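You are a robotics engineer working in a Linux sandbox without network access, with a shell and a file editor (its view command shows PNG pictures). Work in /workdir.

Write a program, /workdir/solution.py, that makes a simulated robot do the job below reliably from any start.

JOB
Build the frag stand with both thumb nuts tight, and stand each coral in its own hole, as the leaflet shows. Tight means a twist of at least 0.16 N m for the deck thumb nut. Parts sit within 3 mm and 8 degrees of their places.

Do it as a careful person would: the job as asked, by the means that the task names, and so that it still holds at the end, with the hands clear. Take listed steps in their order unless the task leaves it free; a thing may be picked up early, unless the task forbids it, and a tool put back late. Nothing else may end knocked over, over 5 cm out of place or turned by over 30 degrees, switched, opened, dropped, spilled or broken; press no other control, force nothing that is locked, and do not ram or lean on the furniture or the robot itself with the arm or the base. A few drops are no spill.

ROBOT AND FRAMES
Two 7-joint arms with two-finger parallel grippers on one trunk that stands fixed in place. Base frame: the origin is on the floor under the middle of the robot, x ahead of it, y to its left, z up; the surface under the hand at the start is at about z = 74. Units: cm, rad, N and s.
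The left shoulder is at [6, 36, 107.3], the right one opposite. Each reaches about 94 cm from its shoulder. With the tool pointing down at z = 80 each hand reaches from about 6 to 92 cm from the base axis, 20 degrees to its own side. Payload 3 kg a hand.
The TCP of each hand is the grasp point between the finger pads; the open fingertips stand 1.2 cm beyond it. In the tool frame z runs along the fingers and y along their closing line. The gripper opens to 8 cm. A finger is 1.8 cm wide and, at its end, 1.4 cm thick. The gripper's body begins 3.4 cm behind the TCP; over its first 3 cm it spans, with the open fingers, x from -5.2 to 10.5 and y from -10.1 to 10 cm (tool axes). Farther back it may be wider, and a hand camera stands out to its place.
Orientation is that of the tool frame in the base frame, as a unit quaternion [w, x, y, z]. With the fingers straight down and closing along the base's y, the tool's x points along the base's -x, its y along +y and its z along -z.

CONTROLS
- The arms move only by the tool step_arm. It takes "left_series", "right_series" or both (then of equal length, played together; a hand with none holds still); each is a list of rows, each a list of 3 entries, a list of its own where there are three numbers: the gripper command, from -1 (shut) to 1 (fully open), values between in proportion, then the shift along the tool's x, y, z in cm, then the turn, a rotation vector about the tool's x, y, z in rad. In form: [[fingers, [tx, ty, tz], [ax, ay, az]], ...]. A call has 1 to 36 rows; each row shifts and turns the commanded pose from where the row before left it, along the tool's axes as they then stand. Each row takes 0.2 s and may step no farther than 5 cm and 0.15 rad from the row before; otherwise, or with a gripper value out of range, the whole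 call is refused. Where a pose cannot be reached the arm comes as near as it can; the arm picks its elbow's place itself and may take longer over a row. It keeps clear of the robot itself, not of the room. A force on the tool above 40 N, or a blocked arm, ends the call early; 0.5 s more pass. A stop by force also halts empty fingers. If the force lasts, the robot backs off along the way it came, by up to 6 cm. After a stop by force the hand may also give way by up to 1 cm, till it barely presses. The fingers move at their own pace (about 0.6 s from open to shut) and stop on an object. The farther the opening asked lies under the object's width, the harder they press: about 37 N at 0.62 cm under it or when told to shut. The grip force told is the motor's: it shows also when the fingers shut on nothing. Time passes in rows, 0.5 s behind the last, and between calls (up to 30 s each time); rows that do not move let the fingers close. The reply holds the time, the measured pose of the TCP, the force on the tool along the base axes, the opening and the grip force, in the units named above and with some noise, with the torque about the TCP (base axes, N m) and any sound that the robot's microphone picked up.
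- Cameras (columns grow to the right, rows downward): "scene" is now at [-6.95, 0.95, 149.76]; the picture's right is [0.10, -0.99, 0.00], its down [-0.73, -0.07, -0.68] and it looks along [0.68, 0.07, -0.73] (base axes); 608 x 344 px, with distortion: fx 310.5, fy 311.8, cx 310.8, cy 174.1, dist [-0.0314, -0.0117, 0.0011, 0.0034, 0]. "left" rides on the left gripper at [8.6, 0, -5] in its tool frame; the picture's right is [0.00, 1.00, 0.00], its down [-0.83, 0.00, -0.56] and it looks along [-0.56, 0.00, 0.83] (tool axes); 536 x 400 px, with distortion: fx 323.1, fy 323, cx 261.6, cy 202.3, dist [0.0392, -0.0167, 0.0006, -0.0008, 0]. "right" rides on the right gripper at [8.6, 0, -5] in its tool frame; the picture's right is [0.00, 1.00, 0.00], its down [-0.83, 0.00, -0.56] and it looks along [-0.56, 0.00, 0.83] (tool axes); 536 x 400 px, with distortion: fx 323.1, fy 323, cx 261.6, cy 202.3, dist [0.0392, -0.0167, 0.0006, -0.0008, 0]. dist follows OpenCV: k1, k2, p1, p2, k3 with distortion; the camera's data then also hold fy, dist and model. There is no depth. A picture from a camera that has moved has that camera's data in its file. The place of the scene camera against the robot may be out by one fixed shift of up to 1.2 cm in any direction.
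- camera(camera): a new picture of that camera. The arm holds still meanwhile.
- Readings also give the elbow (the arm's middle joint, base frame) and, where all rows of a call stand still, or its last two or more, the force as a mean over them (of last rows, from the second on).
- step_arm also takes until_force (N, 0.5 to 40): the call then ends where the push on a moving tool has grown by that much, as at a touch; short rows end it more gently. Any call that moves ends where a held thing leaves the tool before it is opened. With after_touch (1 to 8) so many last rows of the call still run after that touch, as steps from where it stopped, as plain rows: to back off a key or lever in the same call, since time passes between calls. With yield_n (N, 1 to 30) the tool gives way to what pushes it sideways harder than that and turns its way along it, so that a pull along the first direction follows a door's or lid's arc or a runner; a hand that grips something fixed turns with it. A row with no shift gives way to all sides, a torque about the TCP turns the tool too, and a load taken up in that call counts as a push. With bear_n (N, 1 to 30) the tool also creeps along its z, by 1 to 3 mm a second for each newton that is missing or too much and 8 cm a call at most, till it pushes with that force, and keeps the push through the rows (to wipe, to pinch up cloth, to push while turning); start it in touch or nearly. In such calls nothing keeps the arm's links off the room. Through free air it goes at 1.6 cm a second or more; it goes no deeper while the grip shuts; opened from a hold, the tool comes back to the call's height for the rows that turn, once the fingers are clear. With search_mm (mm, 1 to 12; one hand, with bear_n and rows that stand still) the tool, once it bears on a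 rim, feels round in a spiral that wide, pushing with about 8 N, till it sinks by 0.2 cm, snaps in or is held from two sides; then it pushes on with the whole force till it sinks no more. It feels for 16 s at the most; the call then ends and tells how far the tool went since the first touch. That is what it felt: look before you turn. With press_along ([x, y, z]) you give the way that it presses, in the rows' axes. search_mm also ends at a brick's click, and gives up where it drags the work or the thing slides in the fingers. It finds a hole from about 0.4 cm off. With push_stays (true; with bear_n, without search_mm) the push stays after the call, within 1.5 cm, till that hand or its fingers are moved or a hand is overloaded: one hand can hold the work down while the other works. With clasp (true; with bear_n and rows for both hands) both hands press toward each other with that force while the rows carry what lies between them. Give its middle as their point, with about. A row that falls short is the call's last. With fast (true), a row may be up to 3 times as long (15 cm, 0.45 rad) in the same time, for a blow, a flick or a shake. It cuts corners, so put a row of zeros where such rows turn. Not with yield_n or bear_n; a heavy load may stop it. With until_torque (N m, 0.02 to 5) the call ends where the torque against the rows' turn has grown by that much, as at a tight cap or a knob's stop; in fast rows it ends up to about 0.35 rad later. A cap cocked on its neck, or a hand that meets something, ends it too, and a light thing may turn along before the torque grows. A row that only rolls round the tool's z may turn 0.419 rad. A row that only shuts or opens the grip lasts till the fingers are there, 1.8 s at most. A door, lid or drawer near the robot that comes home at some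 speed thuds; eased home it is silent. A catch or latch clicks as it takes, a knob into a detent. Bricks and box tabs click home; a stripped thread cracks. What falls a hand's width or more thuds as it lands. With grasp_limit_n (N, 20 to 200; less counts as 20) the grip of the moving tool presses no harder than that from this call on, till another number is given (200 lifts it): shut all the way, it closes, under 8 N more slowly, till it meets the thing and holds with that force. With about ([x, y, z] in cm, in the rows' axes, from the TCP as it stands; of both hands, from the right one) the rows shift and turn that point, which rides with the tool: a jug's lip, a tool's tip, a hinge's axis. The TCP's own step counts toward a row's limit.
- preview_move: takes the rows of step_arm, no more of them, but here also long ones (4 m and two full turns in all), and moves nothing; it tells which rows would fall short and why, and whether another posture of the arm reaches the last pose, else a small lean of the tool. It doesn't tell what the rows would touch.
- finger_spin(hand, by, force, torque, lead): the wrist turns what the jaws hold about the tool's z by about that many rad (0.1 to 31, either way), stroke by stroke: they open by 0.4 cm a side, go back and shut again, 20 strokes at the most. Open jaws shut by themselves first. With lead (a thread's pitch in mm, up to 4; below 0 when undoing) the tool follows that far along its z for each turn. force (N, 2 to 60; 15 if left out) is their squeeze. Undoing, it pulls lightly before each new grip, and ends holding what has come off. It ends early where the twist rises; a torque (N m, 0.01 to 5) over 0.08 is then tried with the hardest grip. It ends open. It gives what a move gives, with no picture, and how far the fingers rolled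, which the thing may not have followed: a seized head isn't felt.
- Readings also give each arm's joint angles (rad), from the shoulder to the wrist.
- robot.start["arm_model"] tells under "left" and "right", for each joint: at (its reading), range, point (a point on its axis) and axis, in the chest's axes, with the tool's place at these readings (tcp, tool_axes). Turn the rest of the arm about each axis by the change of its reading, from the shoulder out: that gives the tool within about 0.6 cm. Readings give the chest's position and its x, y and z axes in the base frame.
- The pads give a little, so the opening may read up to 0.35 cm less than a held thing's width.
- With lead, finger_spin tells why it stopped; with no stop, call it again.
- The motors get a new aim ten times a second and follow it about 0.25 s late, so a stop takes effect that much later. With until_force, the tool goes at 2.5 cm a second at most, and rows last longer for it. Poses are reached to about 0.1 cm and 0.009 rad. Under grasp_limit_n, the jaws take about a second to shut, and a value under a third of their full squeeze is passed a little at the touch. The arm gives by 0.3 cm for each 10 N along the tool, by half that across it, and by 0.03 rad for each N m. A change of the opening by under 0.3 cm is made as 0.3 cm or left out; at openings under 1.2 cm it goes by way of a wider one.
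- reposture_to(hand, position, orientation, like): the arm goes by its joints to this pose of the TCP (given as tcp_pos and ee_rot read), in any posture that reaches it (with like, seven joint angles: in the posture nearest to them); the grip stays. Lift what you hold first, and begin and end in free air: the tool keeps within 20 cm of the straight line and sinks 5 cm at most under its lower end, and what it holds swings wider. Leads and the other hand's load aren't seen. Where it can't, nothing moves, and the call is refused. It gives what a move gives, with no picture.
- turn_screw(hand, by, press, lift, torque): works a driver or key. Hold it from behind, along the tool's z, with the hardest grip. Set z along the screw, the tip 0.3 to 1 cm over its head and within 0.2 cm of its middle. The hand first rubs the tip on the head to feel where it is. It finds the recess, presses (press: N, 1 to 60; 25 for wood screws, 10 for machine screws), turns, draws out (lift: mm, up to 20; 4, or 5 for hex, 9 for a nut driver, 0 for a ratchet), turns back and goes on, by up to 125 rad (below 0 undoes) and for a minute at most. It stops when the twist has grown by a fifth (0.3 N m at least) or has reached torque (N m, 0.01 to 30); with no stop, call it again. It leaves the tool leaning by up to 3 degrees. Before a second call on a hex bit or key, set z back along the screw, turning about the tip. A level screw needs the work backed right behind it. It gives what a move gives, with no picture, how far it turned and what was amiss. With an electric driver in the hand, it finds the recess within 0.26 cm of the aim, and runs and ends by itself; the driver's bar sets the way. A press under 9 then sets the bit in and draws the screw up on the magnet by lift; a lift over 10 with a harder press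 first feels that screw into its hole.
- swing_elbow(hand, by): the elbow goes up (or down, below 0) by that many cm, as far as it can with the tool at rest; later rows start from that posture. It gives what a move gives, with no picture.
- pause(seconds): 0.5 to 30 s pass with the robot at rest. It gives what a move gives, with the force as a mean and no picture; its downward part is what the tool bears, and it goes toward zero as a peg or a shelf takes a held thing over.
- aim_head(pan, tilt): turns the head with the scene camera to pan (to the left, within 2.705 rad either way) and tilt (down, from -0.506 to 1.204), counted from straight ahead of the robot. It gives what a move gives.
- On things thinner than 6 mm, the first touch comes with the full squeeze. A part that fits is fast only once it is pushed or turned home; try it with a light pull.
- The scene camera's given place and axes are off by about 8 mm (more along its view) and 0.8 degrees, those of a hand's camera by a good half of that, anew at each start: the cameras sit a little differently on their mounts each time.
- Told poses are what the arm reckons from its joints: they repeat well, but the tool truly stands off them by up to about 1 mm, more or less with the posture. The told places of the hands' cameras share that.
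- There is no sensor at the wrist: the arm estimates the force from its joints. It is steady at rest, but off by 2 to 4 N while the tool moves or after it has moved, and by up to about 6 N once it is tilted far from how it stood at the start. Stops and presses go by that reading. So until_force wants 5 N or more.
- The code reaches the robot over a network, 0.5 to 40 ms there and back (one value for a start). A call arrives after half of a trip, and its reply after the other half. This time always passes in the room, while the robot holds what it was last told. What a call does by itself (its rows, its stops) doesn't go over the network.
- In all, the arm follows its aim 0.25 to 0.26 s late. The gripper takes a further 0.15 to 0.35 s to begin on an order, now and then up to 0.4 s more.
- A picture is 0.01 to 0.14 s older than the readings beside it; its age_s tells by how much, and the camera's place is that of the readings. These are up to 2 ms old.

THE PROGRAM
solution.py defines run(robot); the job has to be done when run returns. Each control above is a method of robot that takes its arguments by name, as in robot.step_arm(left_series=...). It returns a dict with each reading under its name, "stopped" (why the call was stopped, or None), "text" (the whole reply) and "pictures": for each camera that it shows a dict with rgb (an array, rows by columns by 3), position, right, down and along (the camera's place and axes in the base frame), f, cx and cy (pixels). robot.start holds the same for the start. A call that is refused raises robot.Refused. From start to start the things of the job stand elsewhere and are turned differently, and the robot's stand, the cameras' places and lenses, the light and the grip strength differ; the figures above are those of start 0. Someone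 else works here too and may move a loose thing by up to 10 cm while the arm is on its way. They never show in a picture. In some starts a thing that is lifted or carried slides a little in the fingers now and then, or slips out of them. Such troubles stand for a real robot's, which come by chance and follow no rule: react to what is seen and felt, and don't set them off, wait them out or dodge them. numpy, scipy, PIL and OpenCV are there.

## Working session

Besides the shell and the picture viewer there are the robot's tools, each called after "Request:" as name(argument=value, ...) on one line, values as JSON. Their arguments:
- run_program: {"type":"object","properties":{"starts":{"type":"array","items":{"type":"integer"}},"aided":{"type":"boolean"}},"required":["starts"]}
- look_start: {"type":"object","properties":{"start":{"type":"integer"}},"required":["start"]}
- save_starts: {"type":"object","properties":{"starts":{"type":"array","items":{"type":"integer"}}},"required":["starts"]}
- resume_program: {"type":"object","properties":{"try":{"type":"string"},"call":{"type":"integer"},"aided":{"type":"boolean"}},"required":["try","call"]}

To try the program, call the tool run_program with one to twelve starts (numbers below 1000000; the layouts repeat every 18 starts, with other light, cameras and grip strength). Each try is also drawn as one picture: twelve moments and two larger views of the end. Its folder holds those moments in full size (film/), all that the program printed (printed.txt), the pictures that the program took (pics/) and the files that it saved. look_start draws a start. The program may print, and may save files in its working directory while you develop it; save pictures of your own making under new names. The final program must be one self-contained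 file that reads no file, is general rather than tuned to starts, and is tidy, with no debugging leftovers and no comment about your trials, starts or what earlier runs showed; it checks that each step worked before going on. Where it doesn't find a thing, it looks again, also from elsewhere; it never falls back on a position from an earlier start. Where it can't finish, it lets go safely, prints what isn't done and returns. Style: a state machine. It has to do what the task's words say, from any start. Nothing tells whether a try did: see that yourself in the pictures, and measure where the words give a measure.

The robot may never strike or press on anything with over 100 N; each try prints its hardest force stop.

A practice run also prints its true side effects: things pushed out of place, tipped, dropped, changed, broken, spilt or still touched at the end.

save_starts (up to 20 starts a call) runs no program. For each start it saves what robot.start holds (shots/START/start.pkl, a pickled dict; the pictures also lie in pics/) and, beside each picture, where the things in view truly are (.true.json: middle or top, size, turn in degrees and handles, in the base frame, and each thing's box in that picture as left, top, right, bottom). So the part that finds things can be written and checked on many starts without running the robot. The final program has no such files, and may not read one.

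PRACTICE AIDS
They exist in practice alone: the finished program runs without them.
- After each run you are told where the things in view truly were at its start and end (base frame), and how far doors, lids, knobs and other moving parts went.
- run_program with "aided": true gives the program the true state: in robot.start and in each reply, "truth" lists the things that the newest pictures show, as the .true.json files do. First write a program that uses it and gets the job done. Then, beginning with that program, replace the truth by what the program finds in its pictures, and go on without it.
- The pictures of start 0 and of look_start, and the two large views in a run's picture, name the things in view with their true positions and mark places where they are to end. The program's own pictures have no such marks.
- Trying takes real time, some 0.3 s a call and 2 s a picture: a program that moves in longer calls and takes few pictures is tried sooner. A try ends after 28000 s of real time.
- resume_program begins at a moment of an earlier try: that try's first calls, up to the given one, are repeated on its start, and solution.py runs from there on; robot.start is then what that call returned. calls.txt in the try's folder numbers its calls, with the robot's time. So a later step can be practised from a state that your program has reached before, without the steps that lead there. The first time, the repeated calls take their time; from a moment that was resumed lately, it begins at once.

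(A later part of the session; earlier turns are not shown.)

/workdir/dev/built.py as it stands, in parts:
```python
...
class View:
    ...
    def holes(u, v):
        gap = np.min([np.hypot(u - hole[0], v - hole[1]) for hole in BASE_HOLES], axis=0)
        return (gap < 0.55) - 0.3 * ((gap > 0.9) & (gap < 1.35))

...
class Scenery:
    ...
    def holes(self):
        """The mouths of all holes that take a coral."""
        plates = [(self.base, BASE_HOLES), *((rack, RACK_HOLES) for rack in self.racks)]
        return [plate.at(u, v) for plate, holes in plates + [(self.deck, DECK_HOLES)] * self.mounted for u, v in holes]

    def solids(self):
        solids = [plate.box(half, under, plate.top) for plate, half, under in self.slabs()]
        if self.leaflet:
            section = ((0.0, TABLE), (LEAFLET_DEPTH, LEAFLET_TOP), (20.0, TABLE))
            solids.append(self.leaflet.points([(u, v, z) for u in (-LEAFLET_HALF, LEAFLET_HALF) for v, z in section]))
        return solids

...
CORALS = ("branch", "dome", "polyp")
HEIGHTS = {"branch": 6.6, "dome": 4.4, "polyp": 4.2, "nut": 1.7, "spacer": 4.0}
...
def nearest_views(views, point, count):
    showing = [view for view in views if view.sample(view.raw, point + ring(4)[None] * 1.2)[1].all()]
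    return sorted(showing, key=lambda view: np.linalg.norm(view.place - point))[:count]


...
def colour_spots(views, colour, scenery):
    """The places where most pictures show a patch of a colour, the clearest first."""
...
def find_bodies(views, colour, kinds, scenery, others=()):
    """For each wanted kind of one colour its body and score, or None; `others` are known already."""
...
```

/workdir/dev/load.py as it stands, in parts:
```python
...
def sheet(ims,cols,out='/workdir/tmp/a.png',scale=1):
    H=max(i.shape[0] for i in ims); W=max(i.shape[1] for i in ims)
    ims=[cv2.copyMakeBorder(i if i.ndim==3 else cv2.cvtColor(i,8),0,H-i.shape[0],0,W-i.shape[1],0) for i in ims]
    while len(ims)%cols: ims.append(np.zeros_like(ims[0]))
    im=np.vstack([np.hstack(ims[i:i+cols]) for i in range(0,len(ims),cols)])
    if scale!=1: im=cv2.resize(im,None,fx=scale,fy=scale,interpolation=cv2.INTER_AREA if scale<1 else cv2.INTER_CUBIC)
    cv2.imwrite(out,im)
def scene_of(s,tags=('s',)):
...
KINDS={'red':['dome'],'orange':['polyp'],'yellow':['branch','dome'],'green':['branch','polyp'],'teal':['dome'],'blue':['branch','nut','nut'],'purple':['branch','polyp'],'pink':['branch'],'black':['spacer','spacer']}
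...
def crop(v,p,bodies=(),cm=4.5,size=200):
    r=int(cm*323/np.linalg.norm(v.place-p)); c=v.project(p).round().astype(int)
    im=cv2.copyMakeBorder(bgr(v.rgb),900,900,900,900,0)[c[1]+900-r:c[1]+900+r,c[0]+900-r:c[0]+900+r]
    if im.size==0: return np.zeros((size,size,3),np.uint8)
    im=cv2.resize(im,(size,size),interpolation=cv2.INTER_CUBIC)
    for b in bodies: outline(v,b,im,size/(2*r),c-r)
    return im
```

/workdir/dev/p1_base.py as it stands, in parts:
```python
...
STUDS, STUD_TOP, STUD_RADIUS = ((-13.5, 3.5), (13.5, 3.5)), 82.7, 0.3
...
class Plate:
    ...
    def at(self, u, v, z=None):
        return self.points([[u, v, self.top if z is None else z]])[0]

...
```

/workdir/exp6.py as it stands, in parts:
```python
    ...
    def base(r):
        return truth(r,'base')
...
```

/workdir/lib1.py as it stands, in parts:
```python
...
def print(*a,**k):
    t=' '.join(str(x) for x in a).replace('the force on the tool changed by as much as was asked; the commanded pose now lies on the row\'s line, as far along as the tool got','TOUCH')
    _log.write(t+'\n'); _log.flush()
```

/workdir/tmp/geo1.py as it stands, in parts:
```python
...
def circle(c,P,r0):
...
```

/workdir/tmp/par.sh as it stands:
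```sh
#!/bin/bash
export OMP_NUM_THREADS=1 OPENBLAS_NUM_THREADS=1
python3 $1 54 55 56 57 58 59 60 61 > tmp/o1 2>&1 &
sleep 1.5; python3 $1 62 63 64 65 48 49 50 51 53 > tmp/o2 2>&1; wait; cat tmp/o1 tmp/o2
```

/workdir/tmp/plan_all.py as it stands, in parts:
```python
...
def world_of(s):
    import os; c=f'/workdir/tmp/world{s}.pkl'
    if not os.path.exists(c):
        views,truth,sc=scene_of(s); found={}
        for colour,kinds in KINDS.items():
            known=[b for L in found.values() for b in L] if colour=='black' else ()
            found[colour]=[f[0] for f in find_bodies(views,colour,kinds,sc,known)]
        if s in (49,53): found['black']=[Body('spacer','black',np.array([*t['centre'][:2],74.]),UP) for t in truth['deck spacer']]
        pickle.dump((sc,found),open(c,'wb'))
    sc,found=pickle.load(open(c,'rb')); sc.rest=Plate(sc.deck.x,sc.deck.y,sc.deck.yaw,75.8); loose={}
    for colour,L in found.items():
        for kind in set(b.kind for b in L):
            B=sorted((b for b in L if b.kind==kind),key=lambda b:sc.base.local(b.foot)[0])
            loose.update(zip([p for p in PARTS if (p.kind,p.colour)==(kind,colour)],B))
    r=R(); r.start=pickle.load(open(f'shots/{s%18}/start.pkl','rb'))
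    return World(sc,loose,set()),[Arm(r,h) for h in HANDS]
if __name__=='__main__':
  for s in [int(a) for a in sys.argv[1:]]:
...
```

```bash
cd /workdir && sed -n 285,315p dev/p6_plan.py; cat tmp/probe_run2.py tmp/probe_run3.py tmp/survey_run.py; cat tmp/t11.py
```

```text
    level: float
    entry: float
    axis: tuple = (0.0, 0.0, 1.0)
    final: bool = False

    def body(self, part):
        foot = self.plate.at(self.u, self.v, self.level) if self.plate else np.array([self.u, self.v, self.level])
        return Body(part.kind, part.colour, foot, np.array(self.axis))


@dataclass
class Errand:
    """A plan for moving one part."""
    part: Part
    arm: Arm
    grip: Grip
    pick: Stance
    seat: Seat
    cost: float
    meeting: tuple = None


@dataclass
class World:
    """The large things, the loose parts' bodies, and the parts that are in place."""
    scenery: Scenery
    loose: dict
    done: set

    def home(self, part):
        level = NUT_START if part.kind == "nut" and part not in self.done else part.level
def run(robot):
    import pickle
    robot.start=dict(robot.start); st=pickle.loads(b'\x80\x04\x95[\x07\x00\x00\x00\x00\x00\x00}\x94(\x8c\x0echest position\x94]\x94(G\x00\x00\x00\x00\x00\x00\x00\x00G?\x84z\xe1G\xae\x14{G@Z\xd2\x8f\\(\xf5\xc3e\x8c\nchest axes\x94]\x94(]\x94(G?\xf0\x00\x00\x00\x00\x00\x00G\x00\x00\x00\x00\x00\x00\x00\x00G\x00\x00\x00\x00\x00\x00\x00\x00e]\x94(G\x00\x00\x00\x00\x00\x00\x00\x00G?\xf0\x00\x00\x00\x00\x00\x00G\x00\x00\x00\x00\x00\x00\x00\x00e]\x94(G\x00\x00\x00\x00\x00\x00\x00\x00G\x00\x00\x00\x00\x00\x00\x00\x00G?\xf0\x00\x00\x00\x00\x00\x00ee\x8c\tarm_model\x94}\x94(\x8c\x04left\x94}\x94(\x8c\x02at\x94]\x94(G?\xbdf\'|E\xcb\xbcG?zu\xcd\x0b\xb6\xedgG?\xa35\xd2I\xe4O\xa0G@\x00\x9c\xdb7\xc9\x9a\xe9G\xbf6\xf0\x06\x8d\xb8\xba\xc7G?\xf0\xef\xc7\xa3\x98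 \x1dG?\xc3\x80\xdc3r\x1dTe\x8c\x05range\x94]\x94(]\x94(G\xc0\x06\xe6\x12\x83\x90B\xd9G@\x06\xe6\x12\x83\x90B\xd9e]\x94(G\xbf\xfb\xa5e\x7f\xb6\x99\x85G?\xfb\xa5e\x7f\xb6\x99\x85e]\x94(G\xc0\x06\xe6\x12\x83\x90B\xd9G@\x06\xe6\x12\x83\x90B\xd9e]\x94(G?\xba\xce\xee\x0f<\xb3\xe5G@\x08K\x82\x7f\xa1\xa0\xcfe]\x94(G\xc0\x06\xe6\x12\x83\x90B\xd9G@\x06\xe6\x12\x83\x90B\xd9e]\x94(G\xbf\xe2nC\xaay\xbb\xaeG@\x08\xfe=\x1c\xc1\x00\xe7e]\x94(G\xc0\r.\x92O"}\x03G@\x00\x9d\x92\xb7\xfe\x08\xafee\x8c\x05point\x94]\x94(]\x94(G@\x18\x00\x00\x00\x00\x00\x00G@B\x00\x00\x00\x00\x00\x00G\x00\x00\x00\x00\x00\x00\x00\x00e]\x94(G@\x18\x00\x00\x00\x00\x00\x00G@B\x00\x00\x00\x00\x00\x00G\x00\x00\x00\x00\x00\x00\x00\x00e]\x94(G@\x18\xcc\xcc\xcc\xcc\xcc\xcdG@A\xfdp\xa3\xd7\n=G@?\x99\x99\x99\x99\x99\x9ae]\x94(G@,\xb333333G@A]p\xa3\xd7\n=G@?\x8c\xcc\xcc\xcc\xcc\xcde]\x94(G@I\xb8Q\xeb\x85\x1e\xb8G@=\x07\xae\x14z\xe1HG@3\xeb\x85\x1e\xb8Q\xece]\x94(G@I\xb8Q\xeb\x85\x1e\xb8G@=\x07\xae\x14z\xe1HG@3\xeb\x85\x1e\xb8Q\xece]\x94(G@N\x11\xeb\x85\x1e\xb8RG@;\xb0\xa3\xd7\n=qG@"p\xa3\xd7\n=qee\x8c\x04axis\x94]\x94(]\x94(G\x00\x00\x00\x00\x00\x00\x00\x00G\x00\x00\x00\x00\x00\x00\x00\x00G\xbf\xf0\x00\x00\x00\x00\x00\x00e]\x94(G?\xbdVl\xf4\x1f!-G?\xef\xc9\xee\xcb\xfb\x15\xb5G\x00\x00\x00\x00\x00\x00\x00\x00e]\x94(G\xbfy\xce\x07_o\xd2 G?F\xf0\x06\x8d\xb8\xba\xc7G\xbf\xf0\x00\x00\x00\x00\x00\x00e]\x94(G?\xc3j\xe7\xd5f\xcfBG?\xef\xa0\xf9\tk\xb9\x8cG\xbf*6\xe2\xeb\x1cC-e]\x94(G\xbf\xeb\x92:)\xc7y\xa7G?\xc0\xf2{\xb2\xfe\xc5mG?\xdf\\(\xf5\xc2\x8f\\e]\x94(G?\xc3qu\x8e!\x96SG?\xef\xa0\xf9\tk\xb9\x8cG\x00\x00\x00\x00\x00\x00\x00\x00e]\x94(G\xbf\x1a6\xe2\xeb\x1cC-G\x00\x00\x00\x00\x00\x00\x00\x00G?\xf0\x00\x00\x00\x00\x00\x00ee\x8c\x06slides\x94]\x94(\x89\x89\x89\x89\x89\x89\x89e\x8c\x03tcp\x94]\x94(G@N\x11\xeb\x85\x1e\xb8RG@;\xb0\xa3\xd7\n=qG\xbf\xe8\xf5\xc2\x8f\\(\xf6e\x8c\ttool_axes\x94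]\x94(]\x94(G\xbf\xf0\x00\x00\x00\x00\x00\x00G\x00\x00\x00\x00\x00\x00\x00\x00G\xbf\x1a6\xe2\xeb\x1cC-e]\x94(G\x00\x00\x00\x00\x00\x00\x00\x00G?\xf0\x00\x00\x00\x00\x00\x00G\x00\x00\x00\x00\x00\x00\x00\x00e]\x94(G?\x1a6\xe2\xeb\x1cC-G\x00\x00\x00\x00\x00\x00\x00\x00G\xbf\xf0\x00\x00\x00\x00\x00\x00eeu\x8c\x05right\x94}\x94(h\x0c]\x94(G?\xb6\x90W\xd1x-8G?\xb1?)\n\xbbD\xe5G?\x88OLnm\x9b\xe5G@\x00!-w1\x8f\xc5G\xbfY\xb9\x0e\xa9\xe6\xee\xb7G?\xf0\xea\x16\x1eOv`G?\xb9\xb11e\xd3\x99peh\x0e]\x94(]\x94(G\xc0\x06\xe6\x12\x83\x90B\xd9G@\x06\xe6\x12\x83\x90B\xd9e]\x94(G\xbf\xfb\xa5e\x7f\xb6\x99\x85G?\xfb\xa5e\x7f\xb6\x99\x85e]\x94(G\xc0\x06\xe6\x12\x83\x90B\xd9G@\x06\xe6\x12\x83\x90B\xd9e]\x94(G?\xba\xce\xee\x0f<\xb3\xe5G@\x08K\x82\x7f\xa1\xa0\xcfe]\x94(G\xc0\x06\xe6\x12\x83\x90B\xd9G@\x06\xe6\x12\x83\x90B\xd9e]\x94(G\xbf\xe2nC\xaay\xbb\xaeG@\x08\xfe=\x1c\xc1\x00\xe7e]\x94(G\xc0\r.\x92O"}\x03G@\x00\x9d\x92\xb7\xfe\x08\xafeeh\x17]\x94(]\x94(G@\x18\x00\x00\x00\x00\x00\x00G\xc0B\x00\x00\x00\x00\x00\x00G\x00\x00\x00\x00\x00\x00\x00\x00e]\x94(G@\x18\x00\x00\x00\x00\x00\x00G\xc0B\x00\x00\x00\x00\x00\x00G\x00\x00\x00\x00\x00\x00\x00\x00e]\x94(G@ =p\xa3\xd7\n=G\xc0A\xe7\xae\x14z\xe1HG@?\x87\xae\x14z\xe1He]\x94(G@0O\\(\xf5\xc2\x8fG\xc0A~\xb8Q\xeb\x85\x1fG@>\xf8Q\xeb\x85\x1e\xb8e]\x94(G@J\xd0\xa3\xd7\n=qG\xc0?=p\xa3\xd7\n=G@3Q\xeb\x85\x1e\xb8Re]\x94(G@J\xd0\xa3\xd7\n=qG\xc0?=p\xa3\xd7\n=G@3Q\xeb\x85\x1e\xb8Re]\x94(G@O333333G\xc0>\\(\xf5\xc2\x8f\\G@!B\x8f\\(\xf5\xc3eeh ]\x94(]\x94(G\x00\x00\x00\x00\x00\x00\x00\x00G\x00\x00\x00\x00\x00\x00\x00\x00G?\xf0\x00\x00\x00\x00\x00\x00e]\x94(G\xbf\xb6\x87+\x02\x0cI\xbaG?\xef\xe0\r\x1bqu\x8eG\x00\x00\x00\x00\x00\x00\x00\x00e]\x94(G?\xb1-w1\x8f\xc5\x05G?x*\x990\xbe\r\xedG?\xef\xed(\x8c\xe7\x03\xb0e]\x94(G\xbf\xb9\x8c~($\x0bxG?\xef\xd7\n=p\xa3\xd7G?J6\xe2\xeb\x1cC-e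]\x94(G?\xeb\xbev\xc8\xb49XG?\xb6YJ\xf4\xf0\xd8EG\xbf\xdfg\xa0\xf9\tk\xbae]\x94(G\xbf\xb9\xba^5?|\xeeG?\xef\xd68\x86YJ\xf5G\xbf@bM\xd2\xf1\xa9\xfce]\x94(G?J6\xe2\xeb\x1cC-G\xbf:6\xe2\xeb\x1cC-G\xbf\xf0\x00\x00\x00\x00\x00\x00eeh)]\x94(\x89\x89\x89\x89\x89\x89\x89eh+]\x94(G@O333333G\xc0>\\(\xf5\xc2\x8f\\G\xbf\xf5\xeb\x85\x1e\xb8Q\xeceh-]\x94(]\x94(G\xbf\xf0\x00\x00\x00\x00\x00\x00G\xbf3\xa9*0U2aG\xbfJ6\xe2\xeb\x1cC-e]\x94(G\xbf3\xa9*0U2aG?\xf0\x00\x00\x00\x00\x00\x00G\xbf:6\xe2\xeb\x1cC-e]\x94(G?J6\xe2\xeb\x1cC-G\xbf:6\xe2\xeb\x1cC-G\xbf\xf0\x00\x00\x00\x00\x00\x00eeuuu.')
    for k,v in st.items(): robot.start.setdefault(k,v)
    #T={t['name']:t for t in robot.start['truth']}
    #tb=T['frag stand base']; base=Plate(*tb['centre'][:2],math.radians(tb['yaw']),77.0)
    r=robot.pause(seconds=.5); robot.start.update({k:v for k,v in r.items() if k not in robot.start})
    arm=Arm(robot,'right')
    def hand(yaw,p): return Pose(np.array(p,float),pointing_down(yaw))
    base=Plate(55.93,-9.72,math.radians(-74.6),77.)
    arm.opening=0.
    arm.move(hand(base.yaw,base.at(0,9.3,88)),hand(base.yaw,base.at(0,9.3,82)))
    for z in (80,78,77,76.5,76,75.7,75.45):
        arm.play(arm.rows_along(arm.route([hand(base.yaw,base.at(0,9.3,z))],.4))+[arm.row()]*2,until_force=10)
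        print(z,np.round(base.local(arm.pose.place),2),arm.force,arm.stopped[:40])
    arm.move(arm.aim.raised(12))
    stud=base.at(13.5,3.5,82.7)
    P=[(0,0,8),(0,7,0),(1.5,7,0),(2.2,7,0),(2.8,7,0),(3.4,7,0),(0,9.6,0),(0,10.4,0),(-2.0,0,0),(-3.0,0,0),(-4.2,0,0),(-5.2,0,0),(-4.2,2.5,0),(2.0,0,0),(3.2,0,0),(4.5,0,0),(6,0,0),(7.5,0,0),(9,0,0),(10.5,0,0),(11.3,0,0),(9,2.2,0),(9,3,0),(5,1.6,0)]
    out=base.at(13.5,9)-base.at(13.5,3.5); out=unit(unit(out)+.5*base.axes[:,0])
    for x,y,op in P:
        d=pointing_down(0)@[x,y,0]
        yaw=math.atan2(-out[1],-out[0])-math.atan2(d[1],d[0]) if (x or y) else base.yaw
        R=pointing_down(yaw); tcp=stud-R@[x,y,0]
        zmin=78.4 if math.hypot(x,y)<5.5 else 76.2
        arm.move(Pose(arm.aim.place*[1,1,0]+UP*86,arm.aim.axes),hand(yaw,[*tcp[:2],86]),hand(yaw,[*tcp[:2],80.2]),opening=op)
        arm.trim(hand(yaw,[*tcp[:2],80.2]))
        arm.play(arm.rows_along(arm.route([hand(yaw,[*tcp[:2],zmin])],.15)),until_force=6)
        print((x,y),np.round(arm.pose.local(stud),2),arm.stopped[:30],np.round(arm.force,1))
    arm.move(arm.aim.raised(12))
def run(robot):
    T={t['name']:t for t in robot.start['truth']}
    tb=T['frag stand base']; base=Plate(*tb['centre'][:2],math.radians(tb['yaw']),77.0)
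    arm=Arm(robot,'left'); Arm(robot,'right').move(pose_at(45,-40,105))
    def hand(yaw,p): return Pose(np.array(p,float),pointing_down(yaw))
    views=[]
    for p in [(56,-22,102,1.2,-.1),(60,-5,100,0,-.3),(66,-20,102,.8,-.2),(56,-30,103,-1.1,-.1),(45,-15,100,.4,-.2)]:
        arm.move(pose_at(p[0],-p[1],p[2],-p[3],p[4])); views.append(arm.look([]))
    deck,racks=find_white_plates(views); print(arm.mount)
    base,sh=track(base,[(v,base_marks,v.free) for v in views]); print(base,sh)
    def relook():
        nonlocal base
        arm.move(Pose(arm.aim.place*[1,1,0]+UP*88,arm.aim.axes),hand(base.yaw+math.pi/2,base.at(0,0,93)))
        v=arm.look([base.box(BASE_HALF,74,77)]); base,sh=track(base,[(v,base_marks,v.free)],(2.,1.,.5,.25,.25)); return sh
    relook()
    if robot.start['right_tcp_pos'][2]>0:
      arm.grip(0.0)
      for k,fz in enumerate((-0.75,-1.0,-1.25,-1.5)):
        sg=-1 if k%2==0 else 1
        z=77+fz; yaw=base.yaw
        arm.move(hand(yaw,base.at(0,sg*9.3,88)),hand(yaw,base.at(0,sg*9.3,z+2)));arm.move(hand(yaw,base.at(0,sg*9.3,z)),step=.6)
        arm.trim(hand(yaw,base.at(0,sg*9.3,z)))
        arm.move(hand(yaw,base.at(0,sg*7.2,z)),step=.25); arm.play([arm.row()]*2)
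        p=arm.pose.place.copy(); w=arm.width; old=base
        arm.move(hand(yaw,base.at(0,sg*8,z)),step=.5)
        sh=relook()
        print('finger z %.2f'%(p[2]-77),'thick %.2f'%(abs(base.local(p)[1])-6.2-w/2),'moved',np.round(old.local(base.at(0,0))[:2],2),'share %.2f'%sh,'w',w)
    stud=base.at(-13.5,3.5,82.7)
    P=[(0,6,0),(1.5,6,0),(2.0,6,0),(2.5,6,0),(3,6,0),(-2,6,0),(-2.6,6,0),(-5.4,0,0),(-4.5,3.,0),(-4.5,2,0),(-4.5,0,0),(5,1.6,0),(9.8,0,0),(8.4,0,0),(9,1.5,0)]
    out=np.array([1.,0,0])
    for x,y,op in P:
        d=pointing_down(0)@[x,y,0]
        yaw=math.atan2(-out[1],-out[0])-math.atan2(d[1],d[0]) if (x or y) else base.yaw
        R=pointing_down(yaw); tcp=stud-R@[x,y,0]
        zmin=78.4 if math.hypot(x,y)<4.4 else 76.0
        arm.move(Pose(arm.aim.place*[1,1,0]+UP*86,arm.aim.axes),hand(yaw,[*tcp[:2],86]),hand(yaw,[*tcp[:2],80.2]),opening=op)
        arm.trim(hand(yaw,[*tcp[:2],80.2]))
        arm.play(arm.rows_along(arm.route([hand(yaw,[*tcp[:2],zmin])],.15)),until_force=6)
        print((x,y),np.round(arm.pose.local(stud),2),arm.stopped[:30],np.round(arm.force,1))
    arm.move(arm.aim.raised(12)); b0=base; relook(); print(b0,base)
import pickle
def mirrored(p): return (p[0],-p[1],p[2],-p[3],p[4])
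SYM=[(44,40,108,0,-.3),(42,17,103,-.4,-.2),(56,22,102,-1.2,-.1),(73,22,104,-1.0,-.2),(70,46,112,.25,-.25),(56,30,103,1.1,-.1)]
PAIRS=[(p,mirrored(p)) for p in SYM]+[((66,4,106,0,-.35),(52,-48,108,-.5,-.3)),((52,48,108,.5,-.3),(50,-2,106,0,-.35))]
def run(robot):
    arms=[Arm(robot,h) for h in HANDS]; data=[]
    for pair in PAIRS:
        try: move_together(arms,[[pose_at(*p)] for p in pair])
        except Trouble as e: print(e)
        for a,p in zip(arms,pair):
            e=np.linalg.norm(a.pose.place-p[:3])
            if e>.3: print('short',p,e)
            r=robot.camera(camera=a.hand)
            data.append(dict(cam=a.hand,tag='s',pic=r['pictures'][a.hand],truth=r['truth'],readings={a.hand+'_tcp_pos':a.pose.place,a.hand+'_ee_rot':np.roll(Rotation.from_matrix(a.pose.axes).as_quat(),1),a.hand+'_width':a.width}))
    pickle.dump(data,open('data.pkl','wb'))
import sys; sys.path.insert(0,'/workdir/dev')
from load import *
for s in [int(a) for a in sys.argv[1:]] or STARTS:
    views,truth,sc=scene_of(s); t=time.time(); out=[]; errs=[]; scores=[]; known=[]
    for colour,kinds in KINDS.items():
        for kind,f in zip(kinds,find_bodies(views,colour,kinds,sc,known if colour=='black' else ())):
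            T=true_of(truth,colour,kind)
            if f is None: out.append(f'MISSING {colour} {kind}'); continue
            b,score=f; known=known+[b]; tt=min(T,key=lambda t:np.linalg.norm(b.middle-t['centre'])); e=b.middle-tt['centre']; scores.append(score)
            if kind=='nut' and len(T)==1 and np.linalg.norm(e)>3: 
                if score<.8 or b.tilt: out.append(f'nut2 {b.middle} {score:.2f} tilt {b.tilt:.2f}')
                continue
            errs.append(np.linalg.norm(e[:2]))
            if np.linalg.norm(e)>.3 or tt['tilt'] or b.tilt or score<.75: out.append(f'{colour} {kind} {e} {score:.2f} tilt {np.degrees(b.tilt):.0f}/{tt["tilt"]}')
    print(s,'%.1fs'%(time.time()-t),'err med %.2f max %.2f'%(np.median(errs),max(errs)),'score min %.2f med %.2f'%(min(scores),np.median(scores)),*out,sep=' | ')
```

```bash
cd /workdir && sed -i 's/if s in (49,53): found.*$/pass/' tmp/plan_all.py && time tmp/par.sh tmp/plan_all.py
```

```text
start 54 layout 0
   11s bla.spa l0 0.0 | bla.spa r0 0.2 | whi.dec r0 0.2 | blu.nut l0 0.2 | blu.nut r0 0.3 | pur.bra r-10 0.5 | gre.bra r0 0.1 | pin.bra l0 0.2 | blu.bra r0 0.3 | yel.bra r0 0.1 | red.dom l0 0.3 | gre.pol r-10 2.8 | tea.dom l-20 3.3 | ora.pol l0 2.6 | yel.dom r-20 3.2 | pur.pol l20 1.5
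start 55 layout 1
   19s bla.spa l0 0.0 | bla.spa r0 0.2 | whi.dec r0 0.1 | blu.nut l0 0.6 | blu.bra r0 0.4 ASIDE | blu.nut r0 0.1 | pur.bra r0 0.1 | gre.bra r0 0.1 | pin.bra l0 0.3 | blu.bra r0 0.3 | yel.bra r0 0.1 | red.dom r0 0.4 | gre.pol r-20 2.8 | tea.dom l-20 3.0 | ora.pol l-10 2.4 | yel.dom r-20 2.5 | pur.pol l0 1.7
start 56 layout 2
   11s blu.nut l45 7.1 TABLE | pur.bra r-10 0.6 ASIDE | pin.bra l-20 1.0 ASIDE | bla.spa l0 0.1 | bla.spa r0 0.3 | whi.dec r0 0.1 | blu.nut l0 0.9 | blu.nut r0 0.3 | pur.bra r0 0.0 | gre.bra r0 0.1 | pin.bra l0 0.3 | blu.bra l-20 0.8 | yel.bra r10 1.3 | red.dom l0 0.2 | gre.pol r-10 2.5 | tea.dom l-10 3.1 | ora.pol l-10 2.4 | yel.dom r-10 3.4 | pur.pol r-20 1.3
start 57 layout 3
   11s blu.nut l45 6.1 TABLE | bla.spa l0 0.0 | bla.spa l0 0.0 | whi.dec l0 3.3 | blu.nut l0 1.1 | blu.nut r0 0.3 | pur.bra r0 0.1 | gre.bra r10 0.4 | pin.bra l0 0.3 | blu.bra l0 0.1 | yel.bra r0 0.3 | red.dom l0 0.3 | gre.pol r0 2.4 | tea.dom l-20 3.7 | ora.pol l0 2.3 | yel.dom r-10 3.0 | pur.pol l-20 1.4
start 58 layout 4
   11s blu.nut r10 0.7 TABLE | bla.spa l0 0.2 | bla.spa r0 0.3 | whi.dec r0 0.1 | blu.nut l0 0.2 | blu.nut r0 0.3 | pur.bra r0 0.1 | gre.bra r-10 0.4 | pin.bra l0 0.3 | blu.bra r20 1.4 | yel.bra r0 2.1 | red.dom l0 0.2 | gre.pol r-10 2.7 | tea.dom l-20 3.2 | ora.pol l0 2.3 | yel.dom r-10 2.8 | pur.pol l0 2.6
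start 59 layout 5
   11s tea.dom l0 0.0 ASIDE | bla.spa l0 0.0 | bla.spa l0 0.1 | whi.dec l0 0.2 | blu.nut l0 0.0 | blu.nut r0 0.3 | pur.bra r0 0.1 | gre.bra r0 0.1 | pin.bra l0 0.3 | blu.bra r0 0.3 | yel.bra r0 0.1 | red.dom r0 0.7 | gre.pol r0 2.3 | tea.dom l-20 3.4 | ora.pol l0 2.3 | yel.dom r-10 3.1 | pur.pol l-20 1.5
start 60 layout 6
   8s blu.nut l45 6.0 TABLE | bla.spa l0 0.0 | bla.spa r0 0.2 | whi.dec r0 0.2 | blu.nut l0 0.2 | blu.nut r0 0.3 | pur.bra r0 0.0 | gre.bra r0 0.4 | pin.bra l10 1.1 | blu.bra l0 0.1 | yel.bra r10 0.7 | red.dom l0 0.3 | gre.pol r0 2.5 | tea.dom l-20 3.2 | ora.pol l-10 2.3 | yel.dom r-20 2.6 | pur.pol l-20 2.1
start 61 layout 7
   9s blu.nut l45 4.4 TABLE | bla.spa l0 0.0 | bla.spa r0 0.2 | whi.dec r0 0.1 | blu.nut l0 0.3 | blu.nut r0 0.3 | pur.bra r0 0.0 | gre.bra r0 0.1 | pin.bra r0 0.1 | blu.bra r-20 1.4 | yel.bra r0 0.3 | red.dom l-10 1.0 | gre.pol r-10 2.5 | tea.dom l-20 3.1 | ora.pol l-10 2.3 | yel.dom r-20 2.6 | pur.pol r10 3.6
start 62 layout 8
   13s blu.nut l45 5.7 TABLE | red.dom l110 1.3 TABLE | red.dom l110 0.3 HANDOVER [50.  0. 92.] ASIDE | ora.pol r0 0.0 ASIDE | bla.spa l0 0.2 | bla.spa r0 0.2 | whi.dec r0 0.5 | blu.nut r0 0.7 | blu.nut r0 0.1 | pur.bra r0 0.1 | gre.bra r0 0.1 | pin.bra l0 0.3 | blu.bra l0 0.1 | yel.bra r0 0.3 | red.dom l0 0.3 | gre.pol r0 2.5 | tea.dom l-20 3.0 | ora.pol r0 2.5 | yel.dom r-10 2.6 | pur.pol l-20 1.3
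start 63 layout 9
   134s blu.nut r-10 1.5 TABLE | bla.spa l0 0.3 | bla.spa l0 0.1 | whi.dec l0 0.3 | blu.nut l0 0.0 | blu.nut l0 0.2 | pur.bra l0 0.5 | gre.bra l10 0.9 | pin.bra l0 0.1 | blu.bra l0 0.4 | yel.bra r0 0.3 | red.dom l0 0.2 | gre.pol r0 2.5 | tea.dom l-20 3.9 | ora.pol l0 2.4 | pur.pol l0 0.0 ASIDE | pur.pol r0 0.2 ASIDE | pur.pol r0 0.0 ASIDE | pur.pol r0 0.0 ASIDE | pur.pol r0 0.0 ASIDE | pur.pol r0 0.0 ASIDE | pur.pol r0 0.0 ASIDE | pur.pol r0 0.0 ASIDE | pur.pol r0 0.0 ASIDE | pur.pol r0 0.0 ASIDE | pur.pol r0 0.0 ASIDE | pur.pol r0 0.0 ASIDE | pur.pol r0 0.0 ASIDE | pur.pol r0 0.0 ASIDE | pur.pol r0 0.0 ASIDE
start 64 layout 10
   14s blu.nut r10 0.5 TABLE | pur.pol l90 1.3 TABLE | pur.pol l90 1.1 HANDOVER [50.  0. 92.] ASIDE | bla.spa r0 0.1 | bla.spa r0 0.1 | whi.dec r0 0.2 | blu.nut l0 0.3 | blu.nut r0 0.3 | pur.bra r0 0.0 | gre.bra r10 1.2 | pin.bra r0 0.1 | blu.bra r10 0.5 | yel.bra r0 0.1 | red.dom l0 0.4 | gre.pol r0 2.9 | tea.dom l-20 3.2 | ora.pol l-10 2.3 | yel.dom r-20 2.6 | pur.pol r-20 1.0
start 65 layout 11
   11s blu.nut r45 4.3 TABLE | bla.spa l0 0.2 | bla.spa r0 0.2 | whi.dec r0 0.1 | blu.nut l0 0.2 | blu.nut r0 0.3 | pur.bra r0 0.0 | gre.bra r0 0.1 | pin.bra r0 0.1 | blu.bra r0 0.5 | yel.bra r0 0.1 | red.dom r0 0.3 | gre.pol r-10 2.6 | tea.dom r-20 3.4 | ora.pol l-10 2.5 | yel.dom r-20 2.7 | pur.pol r-20 1.2
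start 48 layout 12
   11s pur.bra r90 0.7 HANDOVER [50.  0. 92.] ASIDE | pur.pol l130 0.6 HANDOVER [50.  0. 92.] ASIDE | bla.spa l0 0.3 | bla.spa r0 0.2 | whi.dec l0 0.3 | blu.nut l0 0.1 | blu.nut l0 1.1 | pur.bra l0 0.1 | gre.bra r0 0.3 | pin.bra l0 0.5 | blu.bra r0 0.3 | yel.bra r0 0.1 | red.dom l0 0.4 | gre.pol r-10 2.4 | tea.dom l-20 3.5 | ora.pol l-10 2.6 | yel.dom r-20 2.6 | pur.pol r-20 1.0
start 49 layout 13
   9s bla.spa l0 0.0 | bla.spa l0 0.1 | whi.dec l0 0.4 | blu.nut r0 1.2 | blu.nut l0 0.2 | pur.bra r0 0.3 | gre.bra r0 0.1 | pin.bra l0 0.2 | blu.bra r0 0.3 | yel.bra r0 0.1 | red.dom l0 0.4 | gre.pol l-10 2.8 | tea.dom l-20 3.1 | ora.pol l0 2.7 | yel.dom r-10 3.1 | pur.pol l-20 1.6
start 50 layout 14
   11s blu.nut l-10 0.5 TABLE | pin.bra l110 0.3 HANDOVER [50.  0. 92.] ASIDE | bla.spa l0 0.2 | bla.spa r0 0.2 | whi.dec r0 0.2 | blu.nut l0 0.2 | blu.nut r0 2.8 | pur.bra r0 0.1 | gre.bra r-10 1.1 | pin.bra r0 0.1 | blu.bra r0 0.1 | yel.bra r10 1.1 | red.dom l0 0.2 | gre.pol r0 2.6 | tea.dom l-20 3.2 | ora.pol l0 2.3 | yel.dom r-10 2.8 | pur.pol l20 2.2
start 51 layout 15
   13s blu.bra r110 2.4 HANDOVER [50.  0. 92.] ASIDE | ora.pol r-20 1.1 ASIDE | yel.dom r110 4.0 TABLE | yel.dom r110 0.3 HANDOVER [50.  0. 92.] ASIDE | bla.spa r0 0.2 | bla.spa r0 0.0 | whi.dec r0 1.3 | blu.nut l0 0.3 | blu.nut r0 0.5 | pur.bra r0 0.0 | gre.bra r0 0.5 | pin.bra l0 0.3 | blu.bra r-10 1.0 | yel.bra r0 0.1 | red.dom l0 0.5 | gre.pol r-10 2.4 | tea.dom l-20 3.4 | ora.pol r-10 2.4 | yel.dom l-20 2.5 | pur.pol r-20 1.7
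start 53 layout 17
   14s blu.nut r10 1.8 TABLE | ora.pol l90 0.6 HANDOVER [50.  0. 92.] ASIDE | yel.dom r130 0.9 HANDOVER [50.  0. 92.] ASIDE | bla.spa l0 0.0 | bla.spa r0 0.2 | whi.dec r0 1.3 | blu.nut l0 1.2 | blu.nut r0 0.3 | pur.bra r0 0.1 | gre.bra r0 0.1 | pin.bra l0 0.3 | blu.bra l10 0.5 | yel.bra r-10 0.7 | red.dom l0 0.4 | gre.pol r-10 2.6 | tea.dom l-10 3.5 | ora.pol r-10 2.6 | yel.dom l-20 3.0 | pur.pol l20 1.3
real	4m32.591s
user	6m37.607s
sys	0m6.796s
```

View /workdir/start0/pics/000_scene.png

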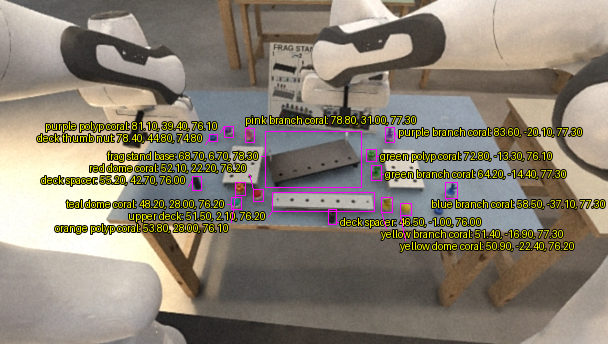

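```bash
cd /workdir && cat > tmp/map.py <<'EOF'
import sys; sys.path.insert(0,'/workdir/dev'); sys.path.insert(0,'/workdir/tmp')
from plan_all import *
COL={'red':(0,0,255),'orange':(0,140,255),'yellow':(0,220,220),'green':(0,200,0),'teal':(180,180,0),'blue':(255,60,0),'purple':(200,0,130),'pink':(200,130,255),'black':(0,0,0)}
def draw(w,title,k=4.6):
    im=np.full((int(70*k),int(120*k),3),170,np.uint8)
    px=lambda p:np.round(np.c_[(60-np.atleast_2d(p)[:,1])*k,(105-np.atleast_2d(p)[:,0])*k]).astype(np.int32)
    sc=w.scenery
    for s,c in zip(sc.solids(),[(70,70,70)]+[(250,250,250)]*9):
        cv2.fillConvexPoly(im,cv2.convexHull(px(s)),c)
    for h in sc.holes(): cv2.circle(im,tuple(px(h)[0]),2,(120,120,120),-1)
    for u,v in STUDS: cv2.circle(im,tuple(px(sc.base.at(u,v))[0]),2,(255,255,255),-1)
    for p,b in w.loose.items():
        if b.tilt: cv2.line(im,tuple(px(b.foot)[0]),tuple(px(b.at(HEIGHTS[b.kind]))[0]),(0,0,0),2)
        cv2.circle(im,tuple(px(b.at(3) if b.kind in CORALS else b.middle)[0]),int(1.4*k),COL[b.colour],-1)
        cv2.putText(im,b.kind[0],tuple(px(b.middle)[0]+[7,4]),0,.4,(0,0,0))
    cv2.putText(im,title,(5,15),0,.5,(0,0,0))
    return im
if __name__=='__main__':
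    sheet([draw(world_of(int(s))[0],f'{s} L{int(s)%18}') for s in sys.argv[1:]],3)
EOF
python3 tmp/map.py 54 55 56 57 58 59 60 61 62 63 64 65
```

```text
(no output)
```

View /workdir/tmp/a.png

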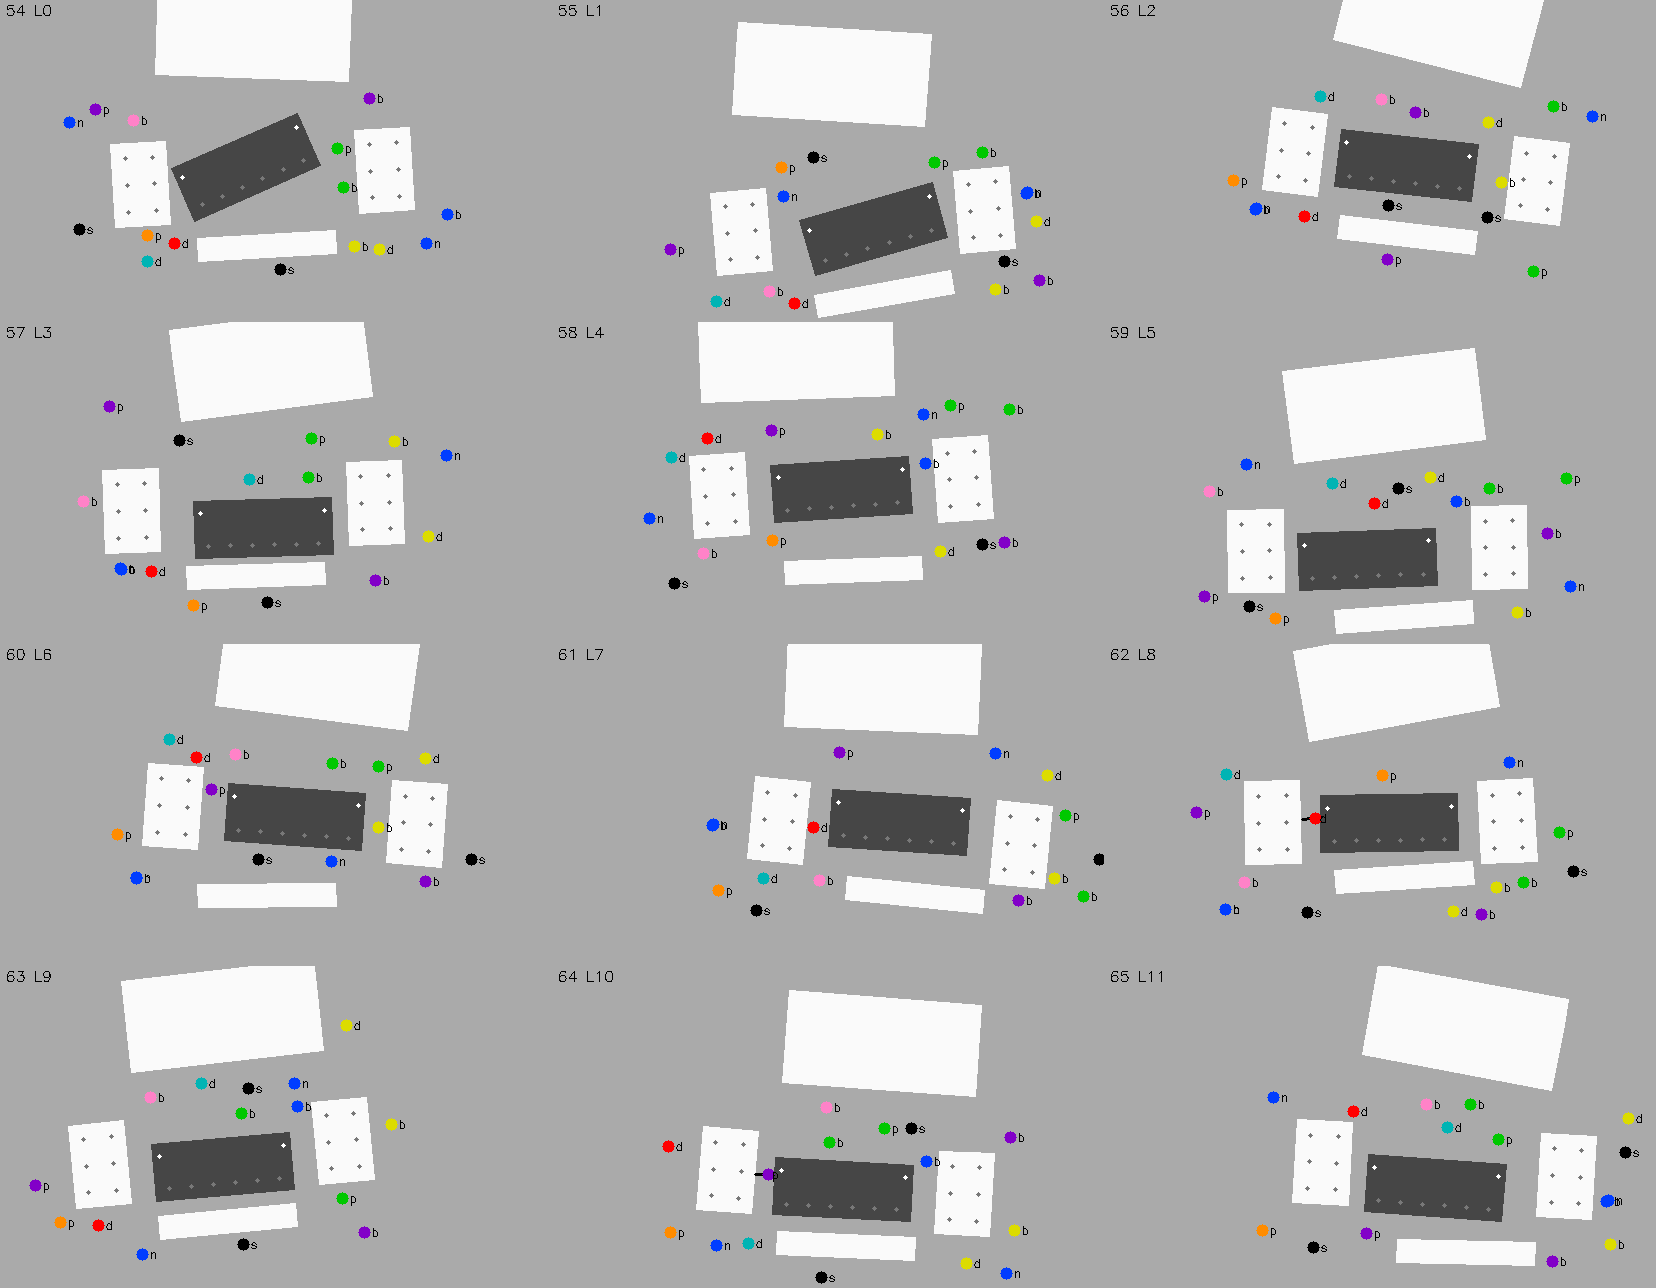

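```bash
cd /workdir && cat > tmp/t14.py <<'EOF'
import sys; sys.path.insert(0,'/workdir/dev'); sys.path.insert(0,'/workdir/tmp')
from plan_all import *
ims=[]
for s in (55,56,60):
    views,truth,sc=scene_of(s)
    F=find_bodies(views,'blue',KINDS['blue'],sc)
    print(s,[(f[0].kind,f[0].foot,round(float(f[1]),2)) for f in F if f], [t['centre'] for t in truth['deck thumb nut']], truth['blue branch coral']['centre'])
    print(colour_spots(views,'blue',sc))
    p=F[0][0].middle
    for v in nearest_views(views,p,4): ims.append(crop(v,p,(),7,300))
sheet(ims,4)
EOF
python3 tmp/t14.py
```

```text
55 [('branch', array([ 62.99, -43.1 ,  74.  ]), 0.66), ('nut', array([62.39,  9.74, 74.  ]), 0.97), ('nut', array([ 63.36, -43.29,  74.  ]), 0.97)] [[62.4, 9.7, 74.8]] [51.3, -46.0, 77.3]
[array([62.4,  9.6, 75.2]), array([ 63.2, -43.2,  75.2]), array([ 51.2, -46. ,  76.8]), array([ 51.6, -41.6,  83. ]), array([ 60.8, -38.4,  83. ]), array([64., 14., 83.]), array([57.2, 16. , 83. ]), array([58.4,  7.2, 83. ]), array([56.4, 12. , 83. ]), array([60. ,  0.4, 83. ]), array([63.6,  1.6, 83. ]), array([51.2,  6.8, 78.5])]
56 [('branch', array([59.55, 27.09, 74.  ]), 0.71), ('nut', array([59.77, 27.06, 74.  ]), 0.98), ('nut', array([ 79.87, -46.06,  74.  ]), 0.97)] [[59.7, 27.1, 74.8]] [51.5, -47.4, 77.3]
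[array([59.6, 27.2, 75.2]), array([ 80. , -46. ,  75.2]), array([ 51.6, -47.6,  76.8]), array([ 74. , -40.8,  83. ]), array([ 51.6, -42.8,  83. ]), array([26. , -9.2, 80.5]), array([56.8, 21.2, 83. ]), array([60. , 22.4, 83. ]), array([64.4,  6.4, 75.2]), array([58. , 13.2, 83. ]), array([58.8, 17.2, 80.5]), array([54.4, 25.6, 83. ])]
60 [('branch', array([54.12, 30.47, 74.  ]), 0.72), ('nut', array([ 57.88, -12.04,  74.  ]), 0.97), ('nut', array([54.25, 30.54, 74.  ]), 0.98)] [[54.3, 30.5, 74.8]] [53.4, -22.7, 77.3]
[array([ 58. , -12. ,  75.2]), array([54.4, 30.4, 75.2]), array([ 53.6, -22.8,  76.8]), array([ 54.4, -17.6,  83. ]), array([50., 28., 83.]), array([ 53.2, -13.6,  83. ]), array([56.4, -2. , 83. ]), array([65.6, 11.2, 75.2]), array([ 49.6, -22. ,  83. ]), array([55.2, 25.2, 83. ]), array([57.2, -5.2, 80.5]), array([ 49.6, -14.4,  83. ]), array([54. , 15.6, 83. ]), array([60.4, -3.2, 83. ]), array([52. , 23.6, 83. ]), array([ 56.8, -28.8,  75.2]), array([54. , 19.6, 80.5]), array([49.6, 17.2, 75.2]), array([59.6,  3.6, 78.5])]
```

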